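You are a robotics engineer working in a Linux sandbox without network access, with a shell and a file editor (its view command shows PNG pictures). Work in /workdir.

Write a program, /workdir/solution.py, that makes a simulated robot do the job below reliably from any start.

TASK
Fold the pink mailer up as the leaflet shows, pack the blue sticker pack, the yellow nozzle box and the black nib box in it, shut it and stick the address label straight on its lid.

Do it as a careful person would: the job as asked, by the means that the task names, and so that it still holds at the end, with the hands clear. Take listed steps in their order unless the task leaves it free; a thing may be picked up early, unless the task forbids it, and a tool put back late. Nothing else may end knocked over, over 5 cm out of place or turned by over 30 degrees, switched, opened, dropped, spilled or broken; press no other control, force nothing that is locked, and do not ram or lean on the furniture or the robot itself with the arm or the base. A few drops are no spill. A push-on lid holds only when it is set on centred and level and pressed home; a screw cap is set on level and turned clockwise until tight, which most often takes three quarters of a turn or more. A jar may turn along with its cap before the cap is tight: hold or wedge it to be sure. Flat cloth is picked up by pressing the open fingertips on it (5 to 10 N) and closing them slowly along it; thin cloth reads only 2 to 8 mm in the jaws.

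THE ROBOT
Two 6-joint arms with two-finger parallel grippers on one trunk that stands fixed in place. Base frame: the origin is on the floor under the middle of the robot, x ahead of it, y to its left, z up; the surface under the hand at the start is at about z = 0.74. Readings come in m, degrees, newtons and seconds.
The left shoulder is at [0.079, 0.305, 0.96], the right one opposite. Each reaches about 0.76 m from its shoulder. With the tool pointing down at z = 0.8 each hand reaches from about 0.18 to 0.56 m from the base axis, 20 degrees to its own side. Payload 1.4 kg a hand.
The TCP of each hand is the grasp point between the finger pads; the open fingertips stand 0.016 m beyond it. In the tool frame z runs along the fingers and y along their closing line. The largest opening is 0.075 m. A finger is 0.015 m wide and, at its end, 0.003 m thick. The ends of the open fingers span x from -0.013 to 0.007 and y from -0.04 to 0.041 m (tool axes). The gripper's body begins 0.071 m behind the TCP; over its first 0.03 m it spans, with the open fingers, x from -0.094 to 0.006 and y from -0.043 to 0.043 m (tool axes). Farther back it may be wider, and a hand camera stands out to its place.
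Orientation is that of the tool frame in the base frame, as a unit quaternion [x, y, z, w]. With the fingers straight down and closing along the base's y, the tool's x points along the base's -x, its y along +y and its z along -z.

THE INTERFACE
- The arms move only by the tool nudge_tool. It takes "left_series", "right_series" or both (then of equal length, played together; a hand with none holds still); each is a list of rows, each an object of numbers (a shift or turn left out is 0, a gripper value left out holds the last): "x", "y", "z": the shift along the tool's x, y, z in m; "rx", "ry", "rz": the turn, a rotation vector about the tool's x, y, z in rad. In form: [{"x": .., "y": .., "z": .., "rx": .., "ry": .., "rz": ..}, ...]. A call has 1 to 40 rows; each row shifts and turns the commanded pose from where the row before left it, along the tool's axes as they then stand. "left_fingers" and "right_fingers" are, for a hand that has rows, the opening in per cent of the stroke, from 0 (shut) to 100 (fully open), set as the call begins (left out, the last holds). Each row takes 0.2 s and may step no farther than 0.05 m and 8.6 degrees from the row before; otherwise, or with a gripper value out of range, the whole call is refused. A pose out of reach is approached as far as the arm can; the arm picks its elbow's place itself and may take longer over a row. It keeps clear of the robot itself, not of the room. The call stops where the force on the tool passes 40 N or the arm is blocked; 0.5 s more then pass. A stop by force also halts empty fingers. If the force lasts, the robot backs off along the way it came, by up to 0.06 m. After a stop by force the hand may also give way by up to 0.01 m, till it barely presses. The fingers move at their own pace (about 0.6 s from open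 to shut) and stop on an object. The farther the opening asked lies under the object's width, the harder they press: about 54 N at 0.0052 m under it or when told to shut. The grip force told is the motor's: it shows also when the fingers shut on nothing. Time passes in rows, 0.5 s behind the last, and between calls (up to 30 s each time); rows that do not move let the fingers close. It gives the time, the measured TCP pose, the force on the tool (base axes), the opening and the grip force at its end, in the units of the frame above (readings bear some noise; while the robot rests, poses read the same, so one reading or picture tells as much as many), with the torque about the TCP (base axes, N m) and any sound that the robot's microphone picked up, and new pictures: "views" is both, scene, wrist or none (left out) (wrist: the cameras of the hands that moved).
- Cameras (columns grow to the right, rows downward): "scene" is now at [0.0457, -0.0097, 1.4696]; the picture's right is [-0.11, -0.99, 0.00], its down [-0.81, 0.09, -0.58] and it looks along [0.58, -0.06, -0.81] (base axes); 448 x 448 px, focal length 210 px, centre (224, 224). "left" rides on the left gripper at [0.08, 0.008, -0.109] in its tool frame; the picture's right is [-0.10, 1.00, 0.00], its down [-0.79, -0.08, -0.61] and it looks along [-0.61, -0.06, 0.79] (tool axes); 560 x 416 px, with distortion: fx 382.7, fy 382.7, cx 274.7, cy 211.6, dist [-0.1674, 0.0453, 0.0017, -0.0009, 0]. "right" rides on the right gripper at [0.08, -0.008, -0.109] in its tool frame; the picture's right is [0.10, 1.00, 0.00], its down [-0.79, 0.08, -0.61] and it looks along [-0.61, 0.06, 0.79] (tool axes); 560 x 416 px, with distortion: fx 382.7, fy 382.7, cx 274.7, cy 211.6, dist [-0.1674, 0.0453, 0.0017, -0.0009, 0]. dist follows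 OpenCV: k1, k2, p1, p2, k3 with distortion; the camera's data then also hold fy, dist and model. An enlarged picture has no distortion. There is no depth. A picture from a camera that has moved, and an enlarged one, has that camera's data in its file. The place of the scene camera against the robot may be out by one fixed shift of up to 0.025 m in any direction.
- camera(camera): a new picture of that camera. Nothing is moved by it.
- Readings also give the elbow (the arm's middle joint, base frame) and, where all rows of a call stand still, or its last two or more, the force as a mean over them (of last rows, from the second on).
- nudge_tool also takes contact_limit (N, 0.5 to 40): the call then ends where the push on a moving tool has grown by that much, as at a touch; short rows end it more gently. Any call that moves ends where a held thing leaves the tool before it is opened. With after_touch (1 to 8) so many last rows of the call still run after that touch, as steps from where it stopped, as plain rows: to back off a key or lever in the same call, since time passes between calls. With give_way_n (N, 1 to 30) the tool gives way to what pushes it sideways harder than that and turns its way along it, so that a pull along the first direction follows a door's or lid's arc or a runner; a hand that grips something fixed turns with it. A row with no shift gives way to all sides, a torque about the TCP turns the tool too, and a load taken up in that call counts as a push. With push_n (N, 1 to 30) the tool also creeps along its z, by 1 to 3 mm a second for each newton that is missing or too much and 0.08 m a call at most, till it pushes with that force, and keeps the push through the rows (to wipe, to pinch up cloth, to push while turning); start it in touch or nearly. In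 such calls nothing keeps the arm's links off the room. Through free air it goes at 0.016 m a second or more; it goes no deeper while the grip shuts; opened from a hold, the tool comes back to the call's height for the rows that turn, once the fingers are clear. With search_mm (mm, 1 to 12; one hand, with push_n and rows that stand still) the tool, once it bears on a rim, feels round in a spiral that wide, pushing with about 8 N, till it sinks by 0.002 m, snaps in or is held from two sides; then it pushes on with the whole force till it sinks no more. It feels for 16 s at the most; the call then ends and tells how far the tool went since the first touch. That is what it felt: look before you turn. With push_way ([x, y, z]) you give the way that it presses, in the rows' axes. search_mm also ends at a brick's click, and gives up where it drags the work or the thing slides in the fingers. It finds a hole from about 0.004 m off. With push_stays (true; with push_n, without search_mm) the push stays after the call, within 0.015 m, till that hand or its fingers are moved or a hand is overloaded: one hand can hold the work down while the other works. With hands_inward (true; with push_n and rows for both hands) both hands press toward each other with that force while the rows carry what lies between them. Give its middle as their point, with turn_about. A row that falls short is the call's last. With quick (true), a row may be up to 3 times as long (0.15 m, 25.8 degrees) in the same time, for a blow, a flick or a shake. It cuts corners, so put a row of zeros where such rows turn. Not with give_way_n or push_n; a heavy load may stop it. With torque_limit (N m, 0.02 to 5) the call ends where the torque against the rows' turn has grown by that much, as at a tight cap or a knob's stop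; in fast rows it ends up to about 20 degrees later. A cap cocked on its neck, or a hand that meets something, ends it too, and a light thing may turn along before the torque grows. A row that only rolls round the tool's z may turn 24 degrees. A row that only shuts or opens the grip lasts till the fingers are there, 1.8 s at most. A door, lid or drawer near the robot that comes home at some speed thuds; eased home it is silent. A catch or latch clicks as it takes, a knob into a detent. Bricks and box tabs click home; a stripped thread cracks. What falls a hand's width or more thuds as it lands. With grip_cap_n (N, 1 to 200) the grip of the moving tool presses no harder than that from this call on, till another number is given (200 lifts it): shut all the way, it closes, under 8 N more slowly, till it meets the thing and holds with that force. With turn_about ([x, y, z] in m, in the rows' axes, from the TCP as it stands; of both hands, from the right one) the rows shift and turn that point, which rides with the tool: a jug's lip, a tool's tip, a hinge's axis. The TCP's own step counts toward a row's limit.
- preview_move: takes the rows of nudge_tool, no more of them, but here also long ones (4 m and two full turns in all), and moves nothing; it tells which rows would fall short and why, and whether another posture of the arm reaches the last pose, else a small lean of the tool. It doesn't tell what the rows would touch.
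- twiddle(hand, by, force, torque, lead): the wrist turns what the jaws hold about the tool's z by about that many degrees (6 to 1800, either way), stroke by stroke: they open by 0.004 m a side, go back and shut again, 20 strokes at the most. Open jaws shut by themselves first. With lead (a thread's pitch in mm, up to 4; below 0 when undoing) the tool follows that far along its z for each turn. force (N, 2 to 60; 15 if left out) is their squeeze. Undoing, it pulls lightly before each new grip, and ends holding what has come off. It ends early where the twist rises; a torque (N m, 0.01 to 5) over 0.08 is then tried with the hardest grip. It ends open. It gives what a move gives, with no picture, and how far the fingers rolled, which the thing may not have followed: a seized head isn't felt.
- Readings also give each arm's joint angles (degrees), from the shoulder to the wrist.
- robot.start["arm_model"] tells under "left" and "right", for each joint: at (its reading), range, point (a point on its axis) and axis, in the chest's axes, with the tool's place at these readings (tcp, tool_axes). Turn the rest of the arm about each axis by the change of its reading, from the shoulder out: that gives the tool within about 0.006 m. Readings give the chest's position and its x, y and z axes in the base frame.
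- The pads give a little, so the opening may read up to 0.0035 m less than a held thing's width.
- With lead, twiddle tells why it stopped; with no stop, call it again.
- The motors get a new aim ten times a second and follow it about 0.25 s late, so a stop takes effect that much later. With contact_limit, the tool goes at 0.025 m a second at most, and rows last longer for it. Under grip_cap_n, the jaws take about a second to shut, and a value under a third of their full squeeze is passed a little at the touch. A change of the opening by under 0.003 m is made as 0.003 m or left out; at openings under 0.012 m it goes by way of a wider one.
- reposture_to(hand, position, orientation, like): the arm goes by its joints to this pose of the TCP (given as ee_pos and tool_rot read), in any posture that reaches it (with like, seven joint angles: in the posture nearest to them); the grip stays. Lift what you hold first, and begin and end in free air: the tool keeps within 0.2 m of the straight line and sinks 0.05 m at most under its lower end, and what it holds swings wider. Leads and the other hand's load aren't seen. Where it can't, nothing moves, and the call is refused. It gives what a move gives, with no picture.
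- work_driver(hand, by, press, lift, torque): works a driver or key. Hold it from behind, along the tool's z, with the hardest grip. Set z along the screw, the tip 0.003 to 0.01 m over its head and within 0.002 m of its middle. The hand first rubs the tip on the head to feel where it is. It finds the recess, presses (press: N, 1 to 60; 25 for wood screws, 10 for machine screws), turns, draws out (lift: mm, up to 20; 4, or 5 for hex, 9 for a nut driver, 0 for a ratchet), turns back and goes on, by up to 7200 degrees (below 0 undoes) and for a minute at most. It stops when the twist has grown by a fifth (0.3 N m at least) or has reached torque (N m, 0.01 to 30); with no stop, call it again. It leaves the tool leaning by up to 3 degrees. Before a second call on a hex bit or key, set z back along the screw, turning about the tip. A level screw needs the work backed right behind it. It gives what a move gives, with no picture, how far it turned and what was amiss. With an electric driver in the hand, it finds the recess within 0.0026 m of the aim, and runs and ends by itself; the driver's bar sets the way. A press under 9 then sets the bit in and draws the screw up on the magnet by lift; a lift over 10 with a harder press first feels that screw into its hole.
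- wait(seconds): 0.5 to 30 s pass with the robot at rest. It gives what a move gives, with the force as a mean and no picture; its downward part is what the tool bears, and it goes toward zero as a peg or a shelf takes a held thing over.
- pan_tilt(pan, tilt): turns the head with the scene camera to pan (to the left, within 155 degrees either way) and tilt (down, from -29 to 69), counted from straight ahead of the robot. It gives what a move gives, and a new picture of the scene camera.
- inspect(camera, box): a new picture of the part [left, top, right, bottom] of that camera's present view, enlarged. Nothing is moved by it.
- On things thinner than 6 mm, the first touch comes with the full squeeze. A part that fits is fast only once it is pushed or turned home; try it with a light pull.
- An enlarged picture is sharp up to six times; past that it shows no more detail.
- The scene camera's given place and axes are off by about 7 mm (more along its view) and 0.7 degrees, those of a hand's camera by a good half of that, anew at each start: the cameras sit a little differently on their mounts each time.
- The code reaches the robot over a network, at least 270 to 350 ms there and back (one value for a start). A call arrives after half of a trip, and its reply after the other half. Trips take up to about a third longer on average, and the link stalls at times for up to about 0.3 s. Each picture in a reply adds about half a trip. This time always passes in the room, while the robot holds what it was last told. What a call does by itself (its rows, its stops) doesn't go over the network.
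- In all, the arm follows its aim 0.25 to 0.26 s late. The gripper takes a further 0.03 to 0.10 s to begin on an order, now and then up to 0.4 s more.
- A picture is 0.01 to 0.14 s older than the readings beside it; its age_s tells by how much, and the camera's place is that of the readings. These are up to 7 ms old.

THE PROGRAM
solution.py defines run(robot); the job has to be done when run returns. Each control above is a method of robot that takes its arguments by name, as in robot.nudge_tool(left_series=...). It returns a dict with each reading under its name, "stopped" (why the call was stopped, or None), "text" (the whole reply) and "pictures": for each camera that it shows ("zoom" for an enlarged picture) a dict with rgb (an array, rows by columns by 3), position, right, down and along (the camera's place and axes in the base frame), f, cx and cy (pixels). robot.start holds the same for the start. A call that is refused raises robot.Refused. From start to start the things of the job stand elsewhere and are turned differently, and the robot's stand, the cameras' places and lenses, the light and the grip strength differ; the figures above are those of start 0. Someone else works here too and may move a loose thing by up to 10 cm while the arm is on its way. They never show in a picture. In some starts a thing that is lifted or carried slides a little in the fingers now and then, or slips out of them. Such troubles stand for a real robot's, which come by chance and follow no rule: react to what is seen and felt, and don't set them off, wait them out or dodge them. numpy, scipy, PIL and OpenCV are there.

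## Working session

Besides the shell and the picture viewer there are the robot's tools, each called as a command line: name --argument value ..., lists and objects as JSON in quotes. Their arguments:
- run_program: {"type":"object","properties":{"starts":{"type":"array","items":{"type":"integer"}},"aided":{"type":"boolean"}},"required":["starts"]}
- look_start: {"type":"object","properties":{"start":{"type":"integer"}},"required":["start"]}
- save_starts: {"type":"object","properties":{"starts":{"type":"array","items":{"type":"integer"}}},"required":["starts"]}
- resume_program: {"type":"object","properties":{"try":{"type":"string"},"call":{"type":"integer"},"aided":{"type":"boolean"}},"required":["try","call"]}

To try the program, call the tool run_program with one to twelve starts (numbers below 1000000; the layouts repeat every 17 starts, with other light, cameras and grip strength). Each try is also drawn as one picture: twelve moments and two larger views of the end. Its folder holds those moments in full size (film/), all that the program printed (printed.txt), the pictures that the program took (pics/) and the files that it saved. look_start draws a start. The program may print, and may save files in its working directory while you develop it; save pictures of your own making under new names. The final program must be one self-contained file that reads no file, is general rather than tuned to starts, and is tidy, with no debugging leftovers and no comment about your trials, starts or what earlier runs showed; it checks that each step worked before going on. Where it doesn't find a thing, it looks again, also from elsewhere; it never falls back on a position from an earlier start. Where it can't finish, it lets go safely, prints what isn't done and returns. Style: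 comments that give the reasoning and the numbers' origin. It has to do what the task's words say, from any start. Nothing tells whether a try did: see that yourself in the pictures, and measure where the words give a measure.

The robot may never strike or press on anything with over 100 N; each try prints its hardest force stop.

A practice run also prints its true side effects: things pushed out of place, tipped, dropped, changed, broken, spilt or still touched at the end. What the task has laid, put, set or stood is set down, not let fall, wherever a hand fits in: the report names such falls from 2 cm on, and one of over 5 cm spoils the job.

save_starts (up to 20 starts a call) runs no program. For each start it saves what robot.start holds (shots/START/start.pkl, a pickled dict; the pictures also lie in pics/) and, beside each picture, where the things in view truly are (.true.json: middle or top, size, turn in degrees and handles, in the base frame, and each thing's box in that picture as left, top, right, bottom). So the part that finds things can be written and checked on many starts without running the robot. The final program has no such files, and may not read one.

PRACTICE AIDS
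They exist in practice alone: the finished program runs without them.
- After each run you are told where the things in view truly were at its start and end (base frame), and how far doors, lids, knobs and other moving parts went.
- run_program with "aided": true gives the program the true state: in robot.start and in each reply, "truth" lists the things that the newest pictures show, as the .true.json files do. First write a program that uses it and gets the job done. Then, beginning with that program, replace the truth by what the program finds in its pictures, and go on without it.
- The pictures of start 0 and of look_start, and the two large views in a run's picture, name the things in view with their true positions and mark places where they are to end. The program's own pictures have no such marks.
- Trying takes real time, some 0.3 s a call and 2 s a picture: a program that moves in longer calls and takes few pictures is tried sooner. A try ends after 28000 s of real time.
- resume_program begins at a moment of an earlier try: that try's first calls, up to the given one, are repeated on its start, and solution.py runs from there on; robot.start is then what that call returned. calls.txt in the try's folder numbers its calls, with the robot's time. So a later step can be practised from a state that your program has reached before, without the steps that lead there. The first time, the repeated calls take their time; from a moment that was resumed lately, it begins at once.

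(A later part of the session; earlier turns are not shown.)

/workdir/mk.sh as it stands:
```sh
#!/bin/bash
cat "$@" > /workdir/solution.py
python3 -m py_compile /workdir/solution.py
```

```bash
cd /workdir; cat src/f_fold.py dev/dbg.py dev/x1.py b.sh
```

```text
class Folding(Seeing):
    """Steps 2 to 5 of the leaflet."""

    def meet_edge(self, side, at, edge, inward, clearance, push):
        """Bring a fingertip against a flat flap's edge at table level and push. Returns where it bears."""
        arm, clear = self.rig.arm[side], edge - clearance * inward
        self.rig.move(side, [at(clear + 30 * Z), at(clear + 9 * Z)], 25, gap=44, hold=1)
        aim = clear + (clear + 9 * Z - self.felt(side))
        overhang = self.box.world(edge)[0] < self.table_edge - 8
        free = arm.force[2]
        for height in (-3,) if overhang else (0.5, -1, -2.5, -4, -5.5):
            self.rig.move(side, at(aim + height * Z), 4, hold=1)
            if arm.force[2] - free > 4:
                break
        self.st('touch', side) #dbg
        # The arm is stiff along the fingers, so the rubber tip sticks to the table until it is eased off;
        # eased too far or too early, the push would shoot it over the card.
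        touch = self.felt(side)
        aim = aim + height * Z + (clearance + 1) * inward
        for _ in range(6):
            self.rig.move(side, at(aim, push * inward - 2 * Z), 3, hold=1)
            self.st('edge', side) #dbg
            if overhang or arm.force[2] - free < 8:
                break
            aim = aim + np.clip((arm.force[2] - free) / 12, 0.8, 2) * Z
        return aim * Z + self.felt(side) * (U + V) if (self.felt(side) - touch) @ inward < clearance + 11 else None

    def lift_edge(self, side, edge, inward, length, rot, push=9.0, top=64):
        """Raise a flat flap by friction: a fingertip is pushed against its edge and led along its arc."""
        point = finger(rot, -inward, 44)

        def at(place, force=ZERO):
            return self.at(place, rot, force, point)

        def arc(angle):
            radial, up = cos(angle) * inward - sin(angle) * Z, sin(angle) * inward + cos(angle) * Z
            return at(start + length * (inward - radial), push * radial + min(angle / 8, 1.5) * up - Z)
        for clearance in (4, 6, 3, 8, 5, 10):
            start, lifted = self.meet_edge(side, at, vec(*edge, 0), inward, clearance, push), False
            if start is not None:
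                self.rig.move(side, [arc(a) for a in (2, 5, 8, 12, 16, 21, 26, *range(32, top + 1, 6))])
                self.st('top', side, -side) #dbg
                # A tip that has slipped off springs inward by the 20 mm or so that the push bends the arm.
                aim = self.rig.arm[side].aim
                lifted = (self.box.local(aim.place) - self.felt(side)) @ self.box.rot.T @ aim.force > -6 * push
            aim = self.rig.arm[side].aim
            self.rig.move(side, [aim.moved(force=aim.force / 3), aim.moved(self.box.rot @ (8 * Z - 30 * inward))], 12)
            if lifted:
                return
        raise Failed("a flap does not lift off the table")

    def fold_flat(self, side, crease, inward, length, rot, hold):
        """Push a half raised flap over until it lies on the card: only then does it rest upright."""
        crease, radius = vec(*crease, CARD), length - 21

        def under_edge(angle, depth):
            return self.at(crease - (length * cos(angle) + 4) * inward + (length * sin(angle) - depth) * Z, rot)

        def on_arc(angle):
            return self.at(crease + radius * (sin(angle) * Z - cos(angle) * inward), rot)
        self.rig.move(side, self.at(crease - (length + 8) * inward + 55 * Z, rot), 25, gap=0, hold=2)
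        # The tips rise with the flap's edge at first: sliding up their side it would lock by friction.
        self.rig.move(side, [self.at(crease - (length + 8) * inward + 4 * Z, rot)]
                      + [under_edge(*step) for step in ((18, 15), (30, 16), (42, 15), (54, 15), (66, 16), (78, 18))], 10)
        self.st('78', side, -side) #dbg
        self.rig.move(side, [on_arc(a) for a in range(92, 170, 12)]
                      + [self.at(crease + radius * inward + 4 * Z, rot, -8 * Z)], 10, hold=hold)
        self.st('flat', side, -side) #dbg
        self.rig.move(side, [on_arc(a) for a in (150, 120, 90)] + [self.at(crease - 25 * inward + radius * Z, rot),
                                                                     self.at(crease - 25 * inward + 95 * Z, rot)], 25)
        self.st('rest', side) #dbg

    def slide_blank(self, target):
        """Two fingertips on the side walls slide and turn the blank."""
        way = turn(Z, -wrap(self.box.yaw - target.yaw) / 2) @ U
        rot = {s: target.rot @ tool(-V, (s * U, 12), (-V, 8)) for s in NAME}
        frames = [Frame(*(self.box.origin + k * (target.origin - self.box.origin))[:2],
                        self.box.yaw + k * wrap(target.yaw - self.box.yaw)) for k in np.linspace(0, 1.2, 7)]
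        spots = {s: [f.world(s * 140 * way + CARD * Z) for f in frames] for s in NAME}
        self.hop({s: Pose(p[0] + 10 * Z, rot[s]) for s, p in spots.items()}, 110, {LEFT: 0, RIGHT: 0})
        self.rig.go({s: [Pose(p[0], rot[s]), Pose(p[0], rot[s], -12 * Z)] for s, p in spots.items()}, 6, hold=1)
        slip = {s: self.rig.arm[s].here().place - p[0] for s, p in spots.items()}
        # The card slides on the table at a third of the load; the rubber tips hold three times that.
        pull = {s: 4 * (p[-1] - p[0]) / max(10, np.linalg.norm(p[-1] - p[0])) - 12 * Z for s, p in spots.items()}
        self.rig.go({s: [Pose(q, rot[s], pull[s]) for q in p[1:]] for s, p in spots.items()}, 15)
        aims = {s: p[-1] for s, p in spots.items()}
        for _ in range(2):
            lag = {s: (spots[s][-1] + slip[s] - self.rig.arm[s].here().place) * (U + V) for s in NAME}
            if max(map(np.linalg.norm, lag.values())) > 3:
                aims = {s: aims[s] + lag[s] for s in NAME}
                self.rig.go({s: Pose(aims[s], rot[s], pull[s]) for s in NAME}, 8)
        ends = {s: self.rig.arm[s].here().place * (U + V) + CARD * Z for s in NAME}
        self.rig.go({s: [Pose(p, rot[s], -12 * Z), Pose(p, rot[s]), Pose(p + 30 * Z, rot[s])] for s, p in ends.items()}, 12)
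        self.box = target

    def square_blank(self):
        self.table_edge, target = (200, Frame(*MOCK_BOX, 0)) if MOCK else choose_place(self.scene, self.box)
        print('target', self.table_edge, target.origin, target.yaw) #dbg
        for _ in range(4):
            self.slide_blank(target)
            self.st('dragged') #dbg
            self.relocate()
            miss = self.box.origin - target.origin
            if abs(miss[0]) < 6 and abs(miss[1]) < 10 and abs(self.box.yaw - target.yaw) < 3:
                return

    def crease_back_ear(self, side):
        out = side * U
        rot = tool(-V, (out, 12), (-V, 5))
        self.take_stand(side, self.at((side * 160, 92, 40), rot), (-side * 25, 45), tool(-V, (-out, 22), (-V, 10)), 24, 100)
        self.st('hold', -side) #dbg
        self.lift_edge(side, (side * 159.5, 92), -out, 60, rot)
        self.fold_flat(side, (side * 100, 92), -out, 60, tool(-V, (out, 12), (-V, 10)), 5)
        self.hint({('back ear', side): 95}) #dbg
        self.unload(-side)

    def fold_front(self, side):
        out = side * U
        rot, hold, u = tool(out, (out, 14), (-V, 13)), tool(-out, (-out, 34)), side * 62
        self.take_stand(side, self.at((u, -120, 45), rot), (side * 8, 27), hold, 25, 60)
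        self.st('hold', -side) #dbg
        self.lift_edge(side, (u, -135), V, 71, rot)
        self.hint({'front': 28}) #dbg
        rot, hold, u = tool(out, (out, 22), (-V, 10)), tool(-V, (-V, 20), (-out, 20)), side * 88
        self.unload(-side)
        self.take_stand(side, self.at((u, -135, 70), rot), (-side * 12, 27), hold, 25, 40)
        self.hint({'front': 60}) #dbg
        self.fold_flat(side, (u, -64), V, 71, rot, 3)
        self.hint({'front': 90}) #dbg
        self.unload(-side)

    def sweep(self, side, crease, along, inward, rot, radius, gap, squeeze, hold):
        """Fold a flap flat in the air. It runs out `along` from the crease and is to turn `inward`."""
        point = finger(rot, inward, gap)
        arc = [self.at(crease + radius * (cos(a) * along + sin(a) * inward), rot, ZERO, point)
               for a in range(-20, 161, 15)]
        self.rig.move(side, arc, 12)
        self.st('swept', side, -side) #dbg
        self.rig.move(side, self.at(crease - radius * along + 2 * inward, rot), 5, gap=0, hold=hold, grip_cap_n=squeeze)
        self.st('clamped', side, -side) #dbg

    def fold_front_ear(self, side):
        out = side * U
        rot, hold = tool(out, (out, 30)), tool(-out, (-out, 30))
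        self.rig.go({-side: self.way_to(-side, self.at((-side * 62, -64, 48), hold), 110),
                     side: self.way_to(side, self.at((side * 136, -82, 42), rot, ZERO, finger(rot, V, 52)), 110)},
                    gaps={side: 52, -side: 50})
        self.rig.grip(-side, 0, grip_cap_n=40)
        self.st('wall held', -side) #dbg
        self.sweep(side, vec(side * 100, -64, 42), out, V, rot, 36, 52, 12, 2)
        self.rig.move(side, self.at((side * 64, -62, 42), rot), gap=52, hold=2)
        self.rig.move(side, [self.at((side * 64, -62, 100), rot)], 20)
        self.rig.grip(-side, 50)
        self.hint({('front ear', side): 95}) #dbg
        self.st('ear', side) #dbg

    def raise_side(self, side):
        out = side * U
        rot, hold = tool(-V, (out, 12)), tool(-V, (-V, 15), (-out, 18))
        self.take_stand(side, self.at((side * 250, 0, 40), rot), (-side * 12, -5), hold, 24, 130)
        self.st('hold', -side) #dbg
        self.lift_edge(side, (side * 249.4, 0), -out, 72, rot)
        self.rig.move(side, self.at((side * 262, 0, 60), rot), 25, gap=0, hold=2)
        self.rig.move(side, [self.at((side * 258, 0, 14), rot), self.at((side * 252, 0, 7), rot)], 25)
        rot = tool(-V, (out, 25))
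        self.st('before', side) #dbg
        self.rig.move(side, [self.at((side * (103 + 118 * cos(a)), 0, 118 * sin(a)), tool(-V, (out, min(25, 8 + a / 2))))
                             for a in range(10, 61, 10)], 15)
        self.st(60, side, -side) #dbg
        self.rig.move(side, [self.at((side * (103 + 118 * cos(a)), 0, 118 * sin(a)), rot) for a in range(70, 101, 10)]
                      + [self.at((side * 62, 0, 100), rot)], 15)
        self.st(110, side, -side) #dbg
        self.rig.move(side, [self.at((side * 110, 0, 118), rot), self.at((side * 170, 0, 105), rot),
                             self.at((side * 200, 0, 105), rot), self.at((side * 200, 0, 160), rot)], 25)
        self.hint({('outer', side): 40, ('top', side): 10, ('inner', side): 35}) #dbg
        self.st('rest', side) #dbg
        self.unload(-side)

    def raise_back(self, side):
        """Swing the back wall upright by its ears, hand over hand. This hand ends up holding it."""
        crease = vec(0, 64, CARD / 2)

        def on_ear(hand, slant, angle, above=0.0):
            """The hand on its ear, leaning `slant` degrees less than the wall has turned."""
            rot = tool(-V, (-V, angle - slant))
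            return self.at(crease + turn(U, angle) @ vec(hand * 99, 38, 38) - above * rot[:, 2], rot)
        grips = ((side, -6, 0, 33), (-side, 19, 32, 57), (side, 44, 56, 90))
        self.hop({hand: on_ear(hand, slant, start, 45) for hand, slant, start, _ in grips[:2]}, 130, {LEFT: 36, RIGHT: 36})
        for i, (hand, slant, start, end) in enumerate(grips):
            self.rig.move(hand, [on_ear(hand, slant, start, 45), on_ear(hand, slant, start)], 20)
            self.rig.grip(hand, 0, grip_cap_n=200)
            self.st('ear held', hand) #dbg
            if i:
                self.rig.grip(-hand, 36)
                self.rig.move(-hand, [on_ear(-hand, grips[i - 1][1], start, 40), on_ear(-hand, 30, 57, 60)], 25)
            self.hint({'back': (start + end) / 2}) if i == 9 else 0 #dbg
            self.rig.move(hand, [on_ear(hand, slant, a) for a in np.linspace(start, end, 6)[1:]])
            self.hint({'back': end}) #dbg
            self.st('swung', hand) #dbg
        self.rig.move(side, self.rig.arm[side].aim.moved(force=-3 * Z))

    def roll_side(self, side):
        out, v = side * U, -20

        def rot(tilt):
            return tool(-V, (-V, 23), (out, tilt))

        def inner(a, z, tilt, gap=70):
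            return self.at((side * (103 - a), v, z), rot(tilt), ZERO, finger(rot(tilt), -out, gap))

        def outer(tilt, gap):
            return self.at((side * 104.5, v, 28), rot(tilt), ZERO, finger(rot(tilt), out, gap))
        self.hop({side: inner(-95, 95, 25)}, 160, {side: 70})
        self.st('ready', side, -side) #dbg
        self.hint({(k, side): 90 for k in ('outer', 'top', 'inner')}) #dbg
        self.rig.move(side, [inner(-45, 108, 35), inner(0, 118, 45), inner(25, 112, 45)], 15)
        self.st('up', side, -side) #dbg
        self.rig.move(side, [inner(42, 98, 45), inner(49, 78, 45)], 10)
        self.st('L', side, -side) #dbg
        self.shot('L') #dbg
        for tilt, gap in ((35, 62), (24, 46), (12, 27), (0, 0)):
            self.rig.move(side, outer(tilt, max(gap, 10)), gap=gap, hold=1, grip_cap_n=20)
            self.st(tilt, side, -side) #dbg
        self.rig.grip(side, 0, grip_cap_n=200)
        self.st('squeezed', side, -side) #dbg
        self.shot('rolled') #dbg


# ---------------- development only ----------------
import os, pickle, builtins, sys
from PIL import Image
np.set_printoptions(precision=1, suppress=True, linewidth=200)
MOCK = os.environ.get('MOCK')
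START = int(MOCK) if MOCK else int(os.getcwd().split('start')[-1].split('_')[0])
VAR = START // 17
_log = sys.stdout if MOCK else open('log.txt', 'w')
def print(*a, **k): _log.write(' '.join(str(x) for x in a) + '\n'); _log.flush()
PRIOR = {LEFT: ([0, -.65, .65, -2.1, 1.7, -4.35], [-8, -7, -2.2]), RIGHT: ([.2, -1.1, .7, -2.05, 1.8, 0], [-8.3, 2.5, -3.7])}
SH = {'left ': 'L', 'right ': 'R', 'front ': 'f', 'back ': 'b', 'outer wall': 'o', 'inner wall': 'i', 'wall top': 't', 'lid wing': 'w', 'wall': 'W', 'ear': 'e'}
def thing(r, n):
    for t in r.get('truth', []):
        if t['name'] == n: return t
GAUGE = [Frame(0, 0, 90)]
def truth_frame(r):
    t = thing(r, 'pink mailer')
    return Frame(*GAUGE[0].world(vec(*t['centre']) * 1000)[:2], t['yaw'] + GAUGE[0].yaw) if t else None
def plain(o):
    if isinstance(o, dict): return {k: plain(v) for k, v in o.items()}
    if isinstance(o, (list, tuple)): return type(o)(plain(v) for v in o)
    if type(o).__name__ in globals() and hasattr(o, '__dict__') and type(o).__module__ == __name__: return {'__cls': type(o).__name__, **plain(o.__dict__)}
    return o
def unplain(o):
    if isinstance(o, dict):
        d = {k: unplain(v) for k, v in o.items()}
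        if '__cls' in d:
            x = object.__new__(globals()[d.pop('__cls')]); x.__dict__.update(d); return x
        return d
    if isinstance(o, (list, tuple)): return type(o)(unplain(v) for v in o)
    return o
class Spy:
    """wraps the robot: counts calls, logs odd replies, keeps pictures"""
    def __init__(s, robot): s.r = robot; s.start = robot.start; s.Refused = robot.Refused; s.n = s.nb = 0; s.pics = []; s.calls = []; s.last = robot.start; s.rig = None; s.ang = {}; s.tag = ''
    def __getattr__(s, name):
        def f(**k):
            r = getattr(s.r, name)(**k); s.n += 1; s.last = {**s.last, **r}
            if not MOCK: s.calls.append(dict(n=s.n, name=name, k=k, r={a: b for a, b in r.items() if a not in ('pictures', 'arm_model')}))
            for l in r['text'].split('\n'):
                if l.strip() and not l.startswith(('left_', 'right_', 'chest', 'head', 't:', 'left joints', 'right joints')) and 'stops so far' not in l and name not in ('inspect', 'camera', 'preview_move', 'pan_tilt'): s.bad(l)
            for key, p in r.get('pictures', {}).items():
                if not MOCK:
                    s.pics.append(dict(n=s.n, key=key, pic=p, tag=s.tag, r={a: b for a, b in s.last.items() if a not in ('pictures', 'arm_model')}))
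            return r
        return f
    def bad(s, l):
        s.nb += 1
        if s.nb < 7: print('  !!', s.n, l.replace('hand out of reach, approached as far as the arm can', 'short').replace('(the readings are from after the stop); the commanded pose is now the measured one', '')[:130])
        if s.nb == 12: raise Failed('too many odd replies')
    def dump(s):
        if not MOCK: pickle.dump((s.pics, s.start), open('keep.pkl', 'wb')); pickle.dump(s.calls, open('calls.pkl', 'wb'))
class Dbg:
    def setup(s, spy):
        s.spy = spy; s.prev = {}; s.k = 0
    def use_prior(s):
        for side, a in s.rig.arm.items():
            a.offsets = np.radians(PRIOR[side][0]); a.shift = vec(*PRIOR[side][1]); a.rebase()
    def set_gauge(s):
        if MOCK: return
        f = truth_frame(s.spy.last); dy = s.box.yaw - f.yaw; s.gauge = GAUGE[0] = Frame(*(s.box.origin - turn(Z, dy) @ f.origin)[:2], 90 + dy)
        print('gauge', s.box.origin - f.origin, round(dy, 1), 'scene', s.scene_error[:3], np.degrees(s.scene_error[3:]))
    def relocate(s):
        f = truth_frame(s.spy.last)
        if f and not MOCK: s.box = f
    def st(s, tag, *sides):
        if MOCK: s.spy.r.report(tag); return
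        a = {}
        for t in s.spy.last.get('truth', []):
            if 'now' in t:
                k = t['name'][12:]
                for x, y in SH.items(): k = k.replace(x, y)
                a[k] = t['now']
        o = ' '.join(f'{k}={v:.0f}' for k, v in sorted(a.items()) if abs(v - s.prev.get(k, 0)) > 1.4); s.prev.update({k: v for k, v in a.items() if abs(v - s.prev.get(k, 0)) > 1.4})
        f = truth_frame(s.spy.last); t = thing(s.spy.last, 'pink mailer')
        if f:
            d = s.box.local(f.origin); y = f.yaw - s.box.yaw
            if np.linalg.norm(d) > 1.5 or abs(y) > 1 or t['tilt'] > 1: o += f" |{d[0]:.0f},{d[1]:.0f} y{y:.0f} t{t['tilt']}"
        hs = []
        for side in sides:
            arm = s.rig.arm[side]; p = s.box.local(arm.here(arm.aim.point).place); F = s.box.rot.T @ arm.force
            hs.append(f"{NAME[side][0]}({p[0]:.0f},{p[1]:.0f},{p[2]:.1f})F({F[0]:.0f},{F[1]:.0f},{F[2]:.0f})g{arm.gap:.0f}")
        print(f'[{s.spy.n}] {tag}', *hs, o)
    def hint(s, angles):
        if MOCK: s.spy.r.angles.update(angles); s.spy.r.job = s
    def shot(s, tag, x=(0, 0, 40), half=230):
        if MOCK: return
        s.spy.tag = tag; s.scene_view(s.box.world([[-half, 0, 0], [half, 0, 0], [0, -140, 0], [0, 200, 200]])); r = s.spy.last
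        s.k += 1; Image.fromarray(r['pictures']['zoom']['rgb']).save('v_%02d_%s.png' % (s.k, tag))
    def snap(s, tag, wrist=True):
        """pictures for the offline data set"""
        if MOCK: return
        s.spy.tag = tag; s.shot(tag)
        if wrist:
            for side in NAME: s.wshot(tag + NAME[side][0].upper(), side)
    def wshot(s, tag, side):
        if MOCK: return
        s.spy.tag = tag; r = s.spy.camera(camera=NAME[side])
        s.k += 1; Image.fromarray(r['pictures'][NAME[side]]['rgb']).save('v_%02d_%s.png' % (s.k, tag))
    def mark(s, name):
        """store the state for resume_program"""
        if MOCK: pickle.dumps(unplain(plain(s.rig.arm)) and plain((s.box, s.rig.arm))); return
        d = {k: v for k, v in s.__dict__.items() if k not in ('rig', 'spy', 'robot', 'eyes', 'scene0')}
        e = {k: v for k, v in s.eyes.__dict__.items() if k not in ('rig', 'robot')} if hasattr(s, 'eyes') else {}
        os.makedirs('/workdir/state', exist_ok=True)
        pickle.dump(plain((d, s.rig.arm, e, s.spy.n, name)), open('/workdir/state/%d_%.1f.pkl' % (START, s.spy.last['t']), 'wb'))
        print(f'== {name}: call {s.spy.n} t={s.spy.last["t"]:.0f}'); s.spy.dump()
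    def restore(s):
        t = s.spy.start['t']
        if MOCK or t < 1: return None
        c = [(abs(float(f.split('_')[1][:-4]) - t), -os.path.getmtime('/workdir/state/' + f), f) for f in os.listdir('/workdir/state') if f.startswith('%d_' % START)]
        d, arms, e, n, name = unplain(pickle.load(open('/workdir/state/' + min(c)[2], 'rb')))
        s.__dict__.update(d); s.rig.arm.update(arms); s.spy.n = n; s.rig.take(s.spy.start)
        GAUGE[0] = s.gauge
        print('resumed after', name, min(c)[0]); return name
TARGET={0:(360,-20),5:(405,-90),7:(390,-110),9:(405,-90),10:(375,0),12:(365,20),14:(395,0),11:(375,50),3:(360,-50),16:(360,-120)}
class Job(Folding,Dbg):
    def __init__(s,robot):
        spy=Spy(robot); s.setup(spy); s.rig=Rig(spy); s.hint({})
    def near(s): return RIGHT if s.box.origin[1]<0 else LEFT
    def steps(s):
        push,tilt=[(13,10),(17,10),(14,3),(14,20)][VAR%4]
        def cal():
            s.box=Frame(*MOCK_BOX,0) if MOCK else None
            s.park() if MOCK else s.find_mailer()
            s.calibrate_arms(); s.set_gauge()
        def sides():
            s.raise_side(LEFT); s.relocate(); s.raise_side(RIGHT)
        def second():
            s.rig.grip(s.near(),40); s.st('let go',LEFT,RIGHT); s.roll_side(s.near())
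            s.rig.go({d:s.rig.arm[d].aim for d in NAME},gaps={LEFT:40,RIGHT:40},hold=3); s.rig.go({d:s.rig.arm[d].aim.moved(100*Z) for d in NAME})
        return [('cal',cal),('drag',s.square_blank),('front',lambda:s.fold_front(s.near())),('fearL',lambda:s.fold_front_ear(LEFT)),('fearR',lambda:s.fold_front_ear(RIGHT)),
            ('bearL',lambda:s.crease_back_ear(LEFT)),('bearR',lambda:s.crease_back_ear(RIGHT)),
            ('sides',sides),('back',lambda:s.raise_back(s.near())),('rollL',lambda:s.roll_side(-s.near())),('rollR',second)][:STOP]
STOP=99 if MOCK else 5
def run(robot):
    j=Job(robot); done=j.restore()
    try:
        for name,f in j.steps():
            if done:
                if name==done: done=None
                continue
            if MOCK: print(name)
            f(); j.relocate()
            if name!='cal': j.snap(name,False)
            j.mark(name)
    except Failed as e: print('FAILED',e)
    j.shot('end'); j.spy.dump()
#!/bin/bash
cd /workdir; ./mk.sh src/a_*.py src/b_*.py src/c_*.py dev/dbg.py src/[d-w]_*.py dev/$1.py
```

```bash
cd /workdir; for s in 9 14 0; do echo == $s; tail -40 runs/029_start$s/log.txt | cut -c1-220; done; cat dev/calls.py dev/mock.py
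```

```text
== 9
gauge [-13.3   5.4   0. ] -0.2 scene [-25.6  -9.3 -14.1] [ 0.6 -0.3  0.8]
== cal: call 8 t=19
target 200.0 [360. -68.   0.] 0
[14] dragged  |2,-1 y2 t0
== drag: call 15 t=40
[16] hop 
[18] hold l(3,22,4.0)F(-1,-3,20)g0 
[20] touch r(63,-140,2.0)F(2,-2,16)g44 
[21] edge r(65,-135,2.5)F(2,-10,20)g44 
[22] edge r(65,-135,2.8)F(1,-8,12)g44 
[23] edge r(64,-132,3.6)F(1,-3,3)g44 
[24] top r(61,-81,66.6)F(1,-2,0)g44 l(4,24,4.2)F(-1,-1,20)g0  |0,3 y1 t0
[27] touch r(63,-141,1.7)F(1,-3,20)g44  |0,3 y1 t0
[28] edge r(62,-129,3.1)F(2,-6,4)g44  |0,3 y1 t0
[29] top r(61,-78,65.3)F(1,-1,-2)g44 l(3,25,4.4)F(-1,0,19)g0  |0,5 y2 t0
[32] touch r(63,-138,1.7)F(3,-5,20)g44  |0,5 y2 t0
[33] edge r(65,-134,2.3)F(3,-13,20)g45  |0,5 y2 t0
[34] edge r(62,-126,3.9)F(2,-4,3)g44  |0,5 y2 t0
[35] top r(61,-76,67.5)F(2,-3,-0)g44 l(3,26,4.2)F(-1,-0,19)g0  |1,6 y2 t0
[38] touch r(62,-143,2.4)F(2,-3,12)g44  |1,6 y2 t0
[39] edge r(55,-110,8.8)F(1,-3,2)g44  |1,6 y2 t0
  !! 40 right short: row 5 (row 5: the arm would meet the robot's body; short by 0.012 m and 1.0 degrees)
[42] touch r(63,-140,2.0)F(-1,-2,15)g44  |1,6 y2 t0
[43] edge r(61,-124,3.6)F(-0,-5,0)g44  |1,7 y2 t0
[44] top r(59,-72,64.9)F(1,-3,0)g44 l(3,27,4.2)F(-1,0,19)g0  |1,8 y3 t0
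[47] hop  |1,8 y3 t0
[51] 78 r(89,-82,57.6)F(0,-2,-0)g0 l(-16,22,2.5)F(-2,-1,21)g0  |1,8 y3 t0
[52] flat r(91,-23,5.1)F(1,-2,2)g0 l(-16,22,2.5)F(-2,-2,22)g0  |1,8 y3 t0
[53] rest r(88,-88,99.9)F(1,0,-2)g0  |1,8 y3 t0
== front: call 55 t=124
[57] wall held r(62,-62,48.6)F(-1,0,0)g0 
[58] swept l(-67,-52,41.6)F(-1,1,-0)g52 r(62,-62,48.5)F(-0,1,0)g0 
[59] clamped l(-65,-63,42.2)F(0,-1,0)g28 r(62,-62,48.5)F(-0,1,-0)g0 
[62] ear l(-63,-63,98.5)F(-0,0,-1)g52 
== fearL: call 63 t=143
[65] wall held l(-62,-62,48.8)F(0,-1,0)g0 
[66] swept r(66,-49,44.5)F(-0,4,-1)g53 l(-62,-62,48.8)F(0,-1,0)g0 
[67] clamped r(64,-60,42.6)F(-0,2,-0)g29 l(-62,-62,48.7)F(1,-0,-0)g0 
[70] ear r(65,-59,101.1)F(-1,1,-2)g52 
== fearR: call 71 t=159
== 14
cal [0.7 0.3 2.1 1.6 2.8 2.1 1.1 0.8 1.9 5.5 0.8 1.1] 
  [-0.1 -0.4  0.8 -1.1 -0.5  1.2] [-0.4  0.7  2.2] [ 2.4  2.9 -4.3] 
  [-0.1  0.1 -0.   1.1  1.9  3.6] [-1.1 -0.8  0.1] [ 4.3 -1.6 -6.8]
gauge [ 2.4 -2.4  0. ] -0.5 scene [15.2  1.1  0.5] [-0.2 -0.2  0.4]
== cal: call 8 t=20
target 263.0 [360.  -2.   0.] 0
[14] dragged  |-1,2 y-3 t0
== drag: call 15 t=40
[16] hop 
[18] hold l(3,20,5.6)F(-1,-1,23)g0 
[20] touch r(63,-140,-2.7)F(0,-0,0)g44 
[21] edge r(62,-133,-2.7)F(2,-9,2)g45 
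[22] top r(67,-103,54.0)F(-0,-5,-2)g44 l(5,23,6.1)F(-3,-2,22)g0 fW=53 |1,2 y1 t0
[25] hop fW=23 |1,2 y1 t0
  !! 28 right short: row 1 (row 1: the arm would meet the robot's body; short by 0.006 m and 0.0 degrees)
  !! 29 right short: row 4 (row 4: the arm would meet the robot's body; short by 0.004 m and 0.0 degrees)
[29] 78 r(88,-142,30.3)F(0,-0,1)g0 l(-15,21,4.6)F(-2,-0,22)g0  |1,2 y1 t0
  !! 30 stopped in row 6 (left hand): the force on the tool passed its limit at 40 N 
[30] flat r(90,-127,34.7)F(-2,2,-1)g0 l(-9,25,9.0)F(-1,-1,3)g0  |2,3 y2 t0
[31] rest r(88,-87,97.9)F(1,-0,-3)g0  |2,3 y2 t0
== front: call 33 t=78
[35] wall held r(62,-61,49.3)F(-0,-0,-1)g0 
[36] swept l(-71,-55,39.9)F(2,3,-1)g52 r(62,-61,49.3)F(1,0,-2)g0 
[37] clamped l(-68,-65,40.5)F(-0,-0,-2)g28 r(62,-61,49.4)F(0,-0,-1)g0 
[40] ear l(-69,-66,97.4)F(-1,1,-1)g52 
== fearL: call 41 t=97
[43] wall held l(-66,-68,46.5)F(0,-0,0)g0 
[44] swept r(66,-50,43.0)F(-1,1,-1)g53 l(-66,-68,46.5)F(-0,-0,-1)g0 
[45] clamped r(62,-60,43.3)F(-1,4,-2)g29 l(-66,-68,46.5)F(-0,-1,-0)g0 
[48] ear r(64,-61,100.3)F(-1,1,-1)g52 
== fearR: call 49 t=113
== 0
cal [1.2 1.6 1.6 1.8 1.4 2.3 0.8 1.  1.4 1.8 1.  0.9] 
  [ 0.8  0.2  0.1 -1.3 -1.  -0.6] [-4.5  2.3  1. ] [-1.9  2.3 -5.7] 
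  [-2.3  0.2  0.4  3.2 -2.5  1.2] [ 2.8 -3.1  2.1] [ 2.3 -2.2  0. ]
gauge [-4.1 -7.7  0. ] -1.7 scene [-2.1 18.6 -4.8] [-0.4 -1.3 -0.7]
== cal: call 8 t=20
target 209.0 [372.  -2.   0.] 0
[14] dragged  |-5,6 y-1 t0
== drag: call 15 t=41
[16] hop 
[18] hold r(-5,23,7.1)F(2,0,22)g0 
[20] touch l(-63,-140,2.2)F(-2,-3,14)g44 
[21] edge l(-64,-136,2.7)F(-1,-11,14)g44 
[22] edge l(-64,-136,2.9)F(-1,-11,11)g45 
[23] edge l(-63,-136,2.9)F(-2,-9,9)g44 
[24] top l(-63,-87,65.5)F(-0,-2,-1)g44 r(-5,23,7.1)F(3,-0,22)g0 
[27] touch l(-63,-142,2.0)F(-4,-4,17)g44 
[28] edge l(-64,-138,2.1)F(-2,-14,22)g45 
[29] edge l(-63,-138,2.6)F(1,-10,14)g45 
[30] edge l(-63,-135,3.2)F(1,-8,6)g44 
[31] top l(-64,-86,64.6)F(-1,-1,-0)g44 r(-5,24,7.1)F(2,-0,21)g0  |-1,2 y0 t0
[34] touch l(-62,-138,2.0)F(-4,-2,14)g44  |-1,2 y0 t0
[35] edge l(-64,-134,2.8)F(-4,-9,2)g44  |-1,2 y0 t0
  !! 36 stopped in row 3 (right hand): the force on the tool passed its limit at 40 N 
[36] top l(-65,-116,8.2)F(-0,-2,1)g44 r(-10,29,11.0)F(2,-0,5)g0  |-1,4 y-1 t0
[39] hop  |-1,4 y-1 t0
[43] 78 l(-87,-79,55.5)F(-1,-2,-1)g0 r(20,15,3.0)F(5,-2,27)g0  |-1,4 y-1 t0
[44] flat l(-94,-20,4.3)F(1,-1,3)g0 r(20,15,3.0)F(4,-0,27)g0  |-1,4 y-1 t0
[45] rest l(-87,-85,97.1)F(-1,1,-3)g0  |-1,4 y-1 t0
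== front: call 47 t=109
[49] wall held r(66,-66,45.6)F(-0,-0,0)g0 
[50] swept l(-65,-48,43.2)F(-0,2,0)g52 r(66,-66,45.5)F(0,-0,1)g0 
[51] clamped l(-62,-58,43.7)F(-0,-0,0)g28 r(66,-66,45.5)F(-0,-0,1)g0 
[54] ear l(-62,-58,100.5)F(-1,1,-1)g52 
== fearL: call 55 t=128
[57] wall held l(-60,-59,48.1)F(-1,-2,-0)g0 
[58] swept r(71,-56,40.0)F(-3,2,-2)g53 l(-60,-59,48.1)F(-0,-2,1)g0 
[59] clamped r(68,-66,40.9)F(-2,2,-1)g29 l(-60,-59,48.1)F(0,-1,0)g0 
[62] ear r(66,-65,97.6)F(-0,1,-1)g52 
== fearR: call 63 t=144
# python3 dev/calls.py RUN from to [l|r] : command against reading, call by call (true world, box frame of truth)
import sys,pickle,os; os.environ['MOCK']='9'; sys.path.insert(0,'/workdir')
import solution as S; from solution import *
run=sys.argv[1]; C=pickle.load(open(f'runs/{run}/calls.pkl','rb')); st=pickle.load(open(f'runs/{run}/keep.pkl','rb'))[1]
import glob
n=run.split('start')[1].split('_')[0]; t0=os.path.getmtime(f'runs/{run}/log.txt')
d,arms,*_=unplain(pickle.load(open(min(glob.glob(f'state/{n}_*'),key=lambda f:abs(os.path.getmtime(f)-t0)),'rb'))); S.GAUGE[0]=d['gauge']
cmd={}
for s,a in arms.items(): a.read(st); cmd[s]=a.reading
box=None
for c in C:
    r=c['r']; box=truth_frame(r) or box
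    if 'left_ee_pos' not in r: continue
    for s,a in arms.items():
        a.read(r); rows=c['k'].get(a.name+'_series',[])
        for w in rows: p,R=cmd[s]; cmd[s]=p+R@vec(w['x'],w['y'],w['z'])*1000,R@spin([w['rx'],w['ry'],w['rz']])
        if r['stopped'] or a.name+' hand out of' in r['text']: cmd[s]=a.reading
        if int(sys.argv[2])<=c['n']<=int(sys.argv[3]) and (rows if len(sys.argv)<5 else a.name[0]==sys.argv[4]):
            d=(cmd[s][0]+cmd[s][1]@TIP)-(a.reading[0]+a.reading[1]@TIP); h=a.here(); sg=box.rot.T
            print(c['n'],a.name[0],len(rows),'tip',box.local(h.place),'cmd-read',sg@d,np.degrees(sg@unspin(cmd[s][1]@a.reading[1].T)),'F',sg@a.force,'T',sg@np.array(r[a.name+'_wrist_torque'])*10,'g',round(a.gap),'z',np.degrees(np.arcsin(sg@-h.rot[:,2]))[:2], r['stopped'] or '')
# offline check of solution.py: reach, joint margins, hand-hand / hand-mailer / table distances
import sys,os,pickle,numpy as np
sys.path.insert(0,'/workdir/dev'); sys.path.insert(0,'/workdir')
os.environ['MOCK']=sys.argv[1]
import solution as S, col
from scipy.spatial.transform import Rotation as Rot
class FK:
    def __init__(s,a): s.a=a
    def fk(s,q,full): p,R,P,A=s.a.chain(q); return (p+s.a.shift)/1000,R,(P+s.a.shift)/1000,A
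TRUNK=[col.cyl((0,0,-700),(0,0,700),45),col.box((-50,140),(-420,420),(140,162))]
class Mock:
    class Refused(Exception): pass
    def __init__(s):
        s.start=pickle.load(open(f'/workdir/shots/{int(sys.argv[1])%17}/start.pkl','rb')); s.start['truth']=[]; s.angles={}; s.job=None; s.last=dict(s.start,pictures={},text=''); s.reset(); s.t=0; s.gap={-1:75,1:75}; s.buf=[]
    def reset(s): s.m={}
    def note(s,k,v,w):
        if v<s.m.get(k,(1e9,))[0]: s.m[k]=(v,w)
    def nudge_tool(s,**k):
        rig=s.job.rig; cur=dict(getattr(s,'q',{sd:a.seed for sd,a in rig.arm.items()})); n=0
        for sd,a in rig.arm.items():
            if a.name+'_fingers' in k: s.gap[sd]=k[a.name+'_fingers']*.75
            n=max(n,len(k.get(a.name+'_series',[])))
        s.t+=0.2*n+0.85; moving={b[0] for b in s.buf}
        sl={n:s.job.box.world(v) for n,v in S.slabs(s.angles).items()}
        for i,(sd,q,miss) in enumerate(s.buf):
            cur[sd]=q; a=rig.arm[sd]; qq=q-a.offsets; mg=np.degrees(np.minimum(qq-a.low,a.high-qq)); s.note('joint',mg.min(),f'{a.name[0]}{mg.argmin()+1}'); s.note('-miss',-miss,a.name[0])
            if (i+1)%len(moving): continue
            P={d:col.arm_parts(FK(rig.arm[d]),cur[d],s.gap[d]) for d in cur}
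            def near(k,A,B,lab):
                for x,u in A.items():
                    for y,v in B.items():
                        if (np.maximum(u.min(0)-v.max(0),v.min(0)-u.max(0))).max()<30: s.note(k,col.dist(u,v),f'{lab}{x}/{y}')
            near('arms',P[-1],P[1],'')
            for d in moving:
                big={x:v for x,v in P[d].items() if x[0]!='f' or x=='fore'}; h=S.NAME[d][0]+':'
                near('card',big,sl,h); near('plates',{x:v for x,v in P[d].items() if x in('f+b','f-b')},sl,h)
                near('trunk',{x:v for x,v in P[d].items() if x!='upper'},dict(enumerate(TRUNK)),h)
                for x,v in P[d].items():
                    if x not in('f+a','f-a'): s.note('table',v[:,2].min(),h+x)
        s.buf=[]; s.q=cur
        for sd,a in rig.arm.items():
            q=cur[sd]-a.offsets; p,R=a.chain(q)[:2]; s.last[a.name+'_ee_pos']=(p+S.TABLE)/1000; s.last[a.name+'_tool_rot']=Rot.from_matrix(R).as_quat()
            s.last[a.name+'_joint angles']=np.insert(np.degrees(q),2,0); s.last[a.name+'_finger_gap']=max(s.gap[sd],2.5)/1000
        s.last['t']=s.t; return dict(s.last)
    def wait(s,seconds): s.t+=seconds; return dict(s.last)
    def report(s,tag):
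        lim={'joint':5,'-miss':-.5,'arms':30,'card':10,'plates':1,'trunk':25,'table':8}
        o=[f'{k}={v:.0f}({w})' for k,(v,w) in s.m.items() if v<lim[k]]
        if o and o!=getattr(s,'o',0): print(' ',tag,*o)
        s.o=o
        s.reset()
M=Mock(); order=S.Arm.order
def spy(self,pose):
    r=order(self,pose); M.buf.append((-1 if self.name=='left' else 1,self.seed,self.miss)); return r
S.Arm.order=spy
if len(sys.argv)>2: S.MOCK_BOX=[float(x) for x in sys.argv[2].split(',')]
S.run(M); print('time',round(M.t))
```

```bash
cd /workdir; python3 dev/calls.py 029_start0 33 36 | cut -c1-200; python3 dev/calls.py 029_start0 35 36 r | cut -c1-200; python3 dev/calls.py 029_start14 29 30 l| cut -c1-200; python3 dev/calls.py 029_start14 21 30 r| cut -c1-200; cat dev/col.py
```

```text
33 l 4 tip [ -61.7 -118.6   15.9] cmd-read [ 0.7 -0.  -1.9] [-0.1  0.1  0.3] F [-0.1  0.5  2.1] T [-0.1 -0.  -0.1] g 44 z [-14.2 -12.6] 
34 l 4 tip [ -61.4 -119.1    7. ] cmd-read [ 1.2  0.5 -3.4] [-0.2 -0.1  0.2] F [-3.7 -1.7 14.2] T [-3.4 -0.4 -0.3] g 44 z [-13.9 -12.7] 
35 l 3 tip [ -62.8 -114.7    7.7] cmd-read [ 9.7 26.1  5. ] [ 6.3 -1.2 -0.4] F [-3.6 -8.5  2.4] T [-0.7 -1.1 -0.1] g 44 z [-13.6 -12.6] 
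36 l 13 tip [ -62.1 -120.7    8.2] cmd-read [0. 0. 0.] [0. 0. 0.] F [-0.4 -1.9  0.6] T [-0.7  0.4  0.6] g 44 z [-13.7 -11.6] stopped in row 3 (right hand): the force on the tool passed its limit at 40
35 r 0 tip [-4.4 22.2  7. ] cmd-read [ 25.  -15.3 -21.2] [-2.8 -6.4 -1. ] F [ 2.7 -0.2 22.6] T [-2.3 -0.   0.3] g 0 z [33.8  0.4] 
36 r 0 tip [-9.5 24.5 11. ] cmd-read [0. 0. 0.] [0. 0. 0.] F [ 1.6 -0.1  4.9] T [-0.6  0.2  0.6] g 0 z [35.2  0.5] stopped in row 3 (right hand): the force on the tool passed its limit at 40 N (the re
29 l 0 tip [-15.7  18.9   4.6] cmd-read [-26.  -20.5 -18.7] [-4.   6.3 -0.1] F [-2.2 -0.5 21.7] T [-0.6 -1.  -0.4] g 0 z [-18.6 -18.5] 
30 l 0 tip [-10.1  22.    9. ] cmd-read [0. 0. 0.] [0. 0. 0.] F [-1.1 -0.8  3. ] T [ 0.3 -0.9 -0.6] g 0 z [-20.6 -19.1] stopped in row 6 (left hand): the force on the tool passed its limit at 40 N (th
21 r 3 tip [  62.4 -111.8    2.5] cmd-read [-7.2 22.5  7. ] [ 5.3  0.9 -0.1] F [ 1.6 -8.9  1.7] T [-0.2  0.4  0.2] g 45 z [ 13.9 -13.2] 
22 r 13 tip [ 64.  -84.7  58.5] cmd-read [-2.9 18.2  6.6] [ 4.1 -0.1 -0.4] F [-0.3 -5.2 -2.3] T [-0.5  0.7 -0.2] g 44 z [ 13.5 -11.4] 
23 r 5 tip [  59.7 -107.8   70.6] cmd-read [-0.1  0.6  1.3] [ 0.1 -0.1 -0.2] F [-2.8  2.1 -0.2] T [-0.4 -0.1  0.3] g 44 z [ 13.9 -12.7] 
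24 r 0 tip [  59.2 -108.    71.4] cmd-read [0.4 0.8 0.5] [ 0.1 -0.3 -0.2] F [-1.3  1.6 -1.4] T [0.1 0.  0.3] g 44 z [ 14.1 -12.7] 
25 r 17 tip [  85.8 -139.7   70. ] cmd-read [-1.1  1.2  0. ] [-0.2  0.3  0.1] F [-1.7  0.2  0.2] T [ 0.1 -0.8 -0.2] g 40 z [21.5 -9.9] 
26 r 0 tip [  85.8 -139.7   70. ] cmd-read [-1.1  1.2  0. ] [-0.2  0.3  0.1] F [-2.8  0.1 -0.1] T [-0.   0.2 -0.3] g 40 z [21.5 -9.9] 
27 r 0 tip [  85.9 -139.7   70. ] cmd-read [-1.2  1.2  0. ] [-0.2  0.3  0.1] F [-2.  -0.5 -0.6] T [-0.3 -0.1 -0.3] g 40 z [21.5 -9.9] 
28 r 3 tip [  85.1 -144.    64.1] cmd-read [0. 0. 0.] [0. 0. 0.] F [ 1.  -0.9  2.4] T [-0.1 -0.3  0. ] g 0 z [21.6 -9.8] 
29 r 17 tip [  84.3 -145.1   30.3] cmd-read [0. 0. 0.] [0. 0. 0.] F [ 0.1 -0.3  1.3] T [-0.2 -0.1  0. ] g 0 z [22.  -9.8] 
30 r 26 tip [  83.8 -133.2   34.7] cmd-read [0. 0. 0.] [0. 0. 0.] F [-2.1  2.1 -1.1] T [-0.4 -0.7  0.2] g 0 z [22.1 -4.7] stopped in row 6 (left hand): the force on the tool passed its limit at 40 N (
# offline collision model: convex point sets per link
import numpy as np
from scipy.spatial import ConvexHull
def cyl(a,b,r,n=10):
    a=np.array(a,float);b=np.array(b,float);d=b-a;d/=np.linalg.norm(d)
    e=np.cross(d,[0.3,0.5,0.81]);e/=np.linalg.norm(e);f=np.cross(d,e);t=np.arange(n)*2*np.pi/n
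    c=r*(np.cos(t)[:,None]*e+np.sin(t)[:,None]*f); return np.r_[a+c,b+c]
def box(x,y,z): return np.array([(a,b,c) for a in x for b in y for c in z],float)
def hand_parts(gap):
    P={}
    for s,n in((1,'f+'),(-1,'f-')):
        g=gap/2
        P[n+'a']=np.array([(x,s*y,z) for x,t,z in[(6,2,16),(-5,2,16),(6,6,-12),(-32,4,-12)] for y in(g,g+t)],float)
        P[n+'b']=np.array([(x,s*y,z) for x,t,z in[(6,6,-12),(-32,4,-12),(6,21,-50),(-70,12,-42),(-94,10,-52),(6,26,-72),(-94,26,-72)] for y in(g,g+t)],float)
    P['plate']=box((-94,6),(-44,44),(-71,-92))
    P['motor']=cyl((-44.5,0,-92),(-44.5,0,-135),30)
    P['cam']=box((72,106),(-22,22),(-138,-103)); P['stalk']=cyl((-20,0,-124),(85,0,-120),5,6)
    return P
def arm_parts(arm,q,gap):
    p,R,P,A=arm.fk(q,True); out={k:p*1000+v@R.T for k,v in hand_parts(gap).items()}
    P=P*1000; z=R[:,2]; c5=p*1000+R@np.array([-44.5,0,-166]); a5=(P[4]-c5); a5/=np.linalg.norm(a5)
    out['m6']=cyl(c5+32*z,c5-30*z,31)
    out['m5']=cyl(c5+30*a5,c5+92*a5,31)
    out['l4']=np.r_[cyl(c5+35*a5,c5+75*a5,28),cyl(P[3]-32*A[3],P[3]+32*A[3],32)]
    out['fore']=cyl(P[3],P[2]+(P[3]-P[2])*0.15,38)
    out['upper']=cyl(P[1],P[2],42)
    return out
def dist(A,B,it=40):
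    """distance between convex hulls (Frank-Wolfe/Gilbert), 0 if they meet"""
    x=A.mean(0)-B.mean(0); lo=-1e9
    for _ in range(it):
        n=np.linalg.norm(x)
        if n<0.3: return 0.
        s=A[np.argmin(A@x)]-B[np.argmax(B@x)]; lo=max(lo,s@x/n)
        if n-lo<0.5 or lo>60: break
        d=s-x; x=x+d*min(1,-(x@d)/(d@d))
    return max(lo,0.)
```

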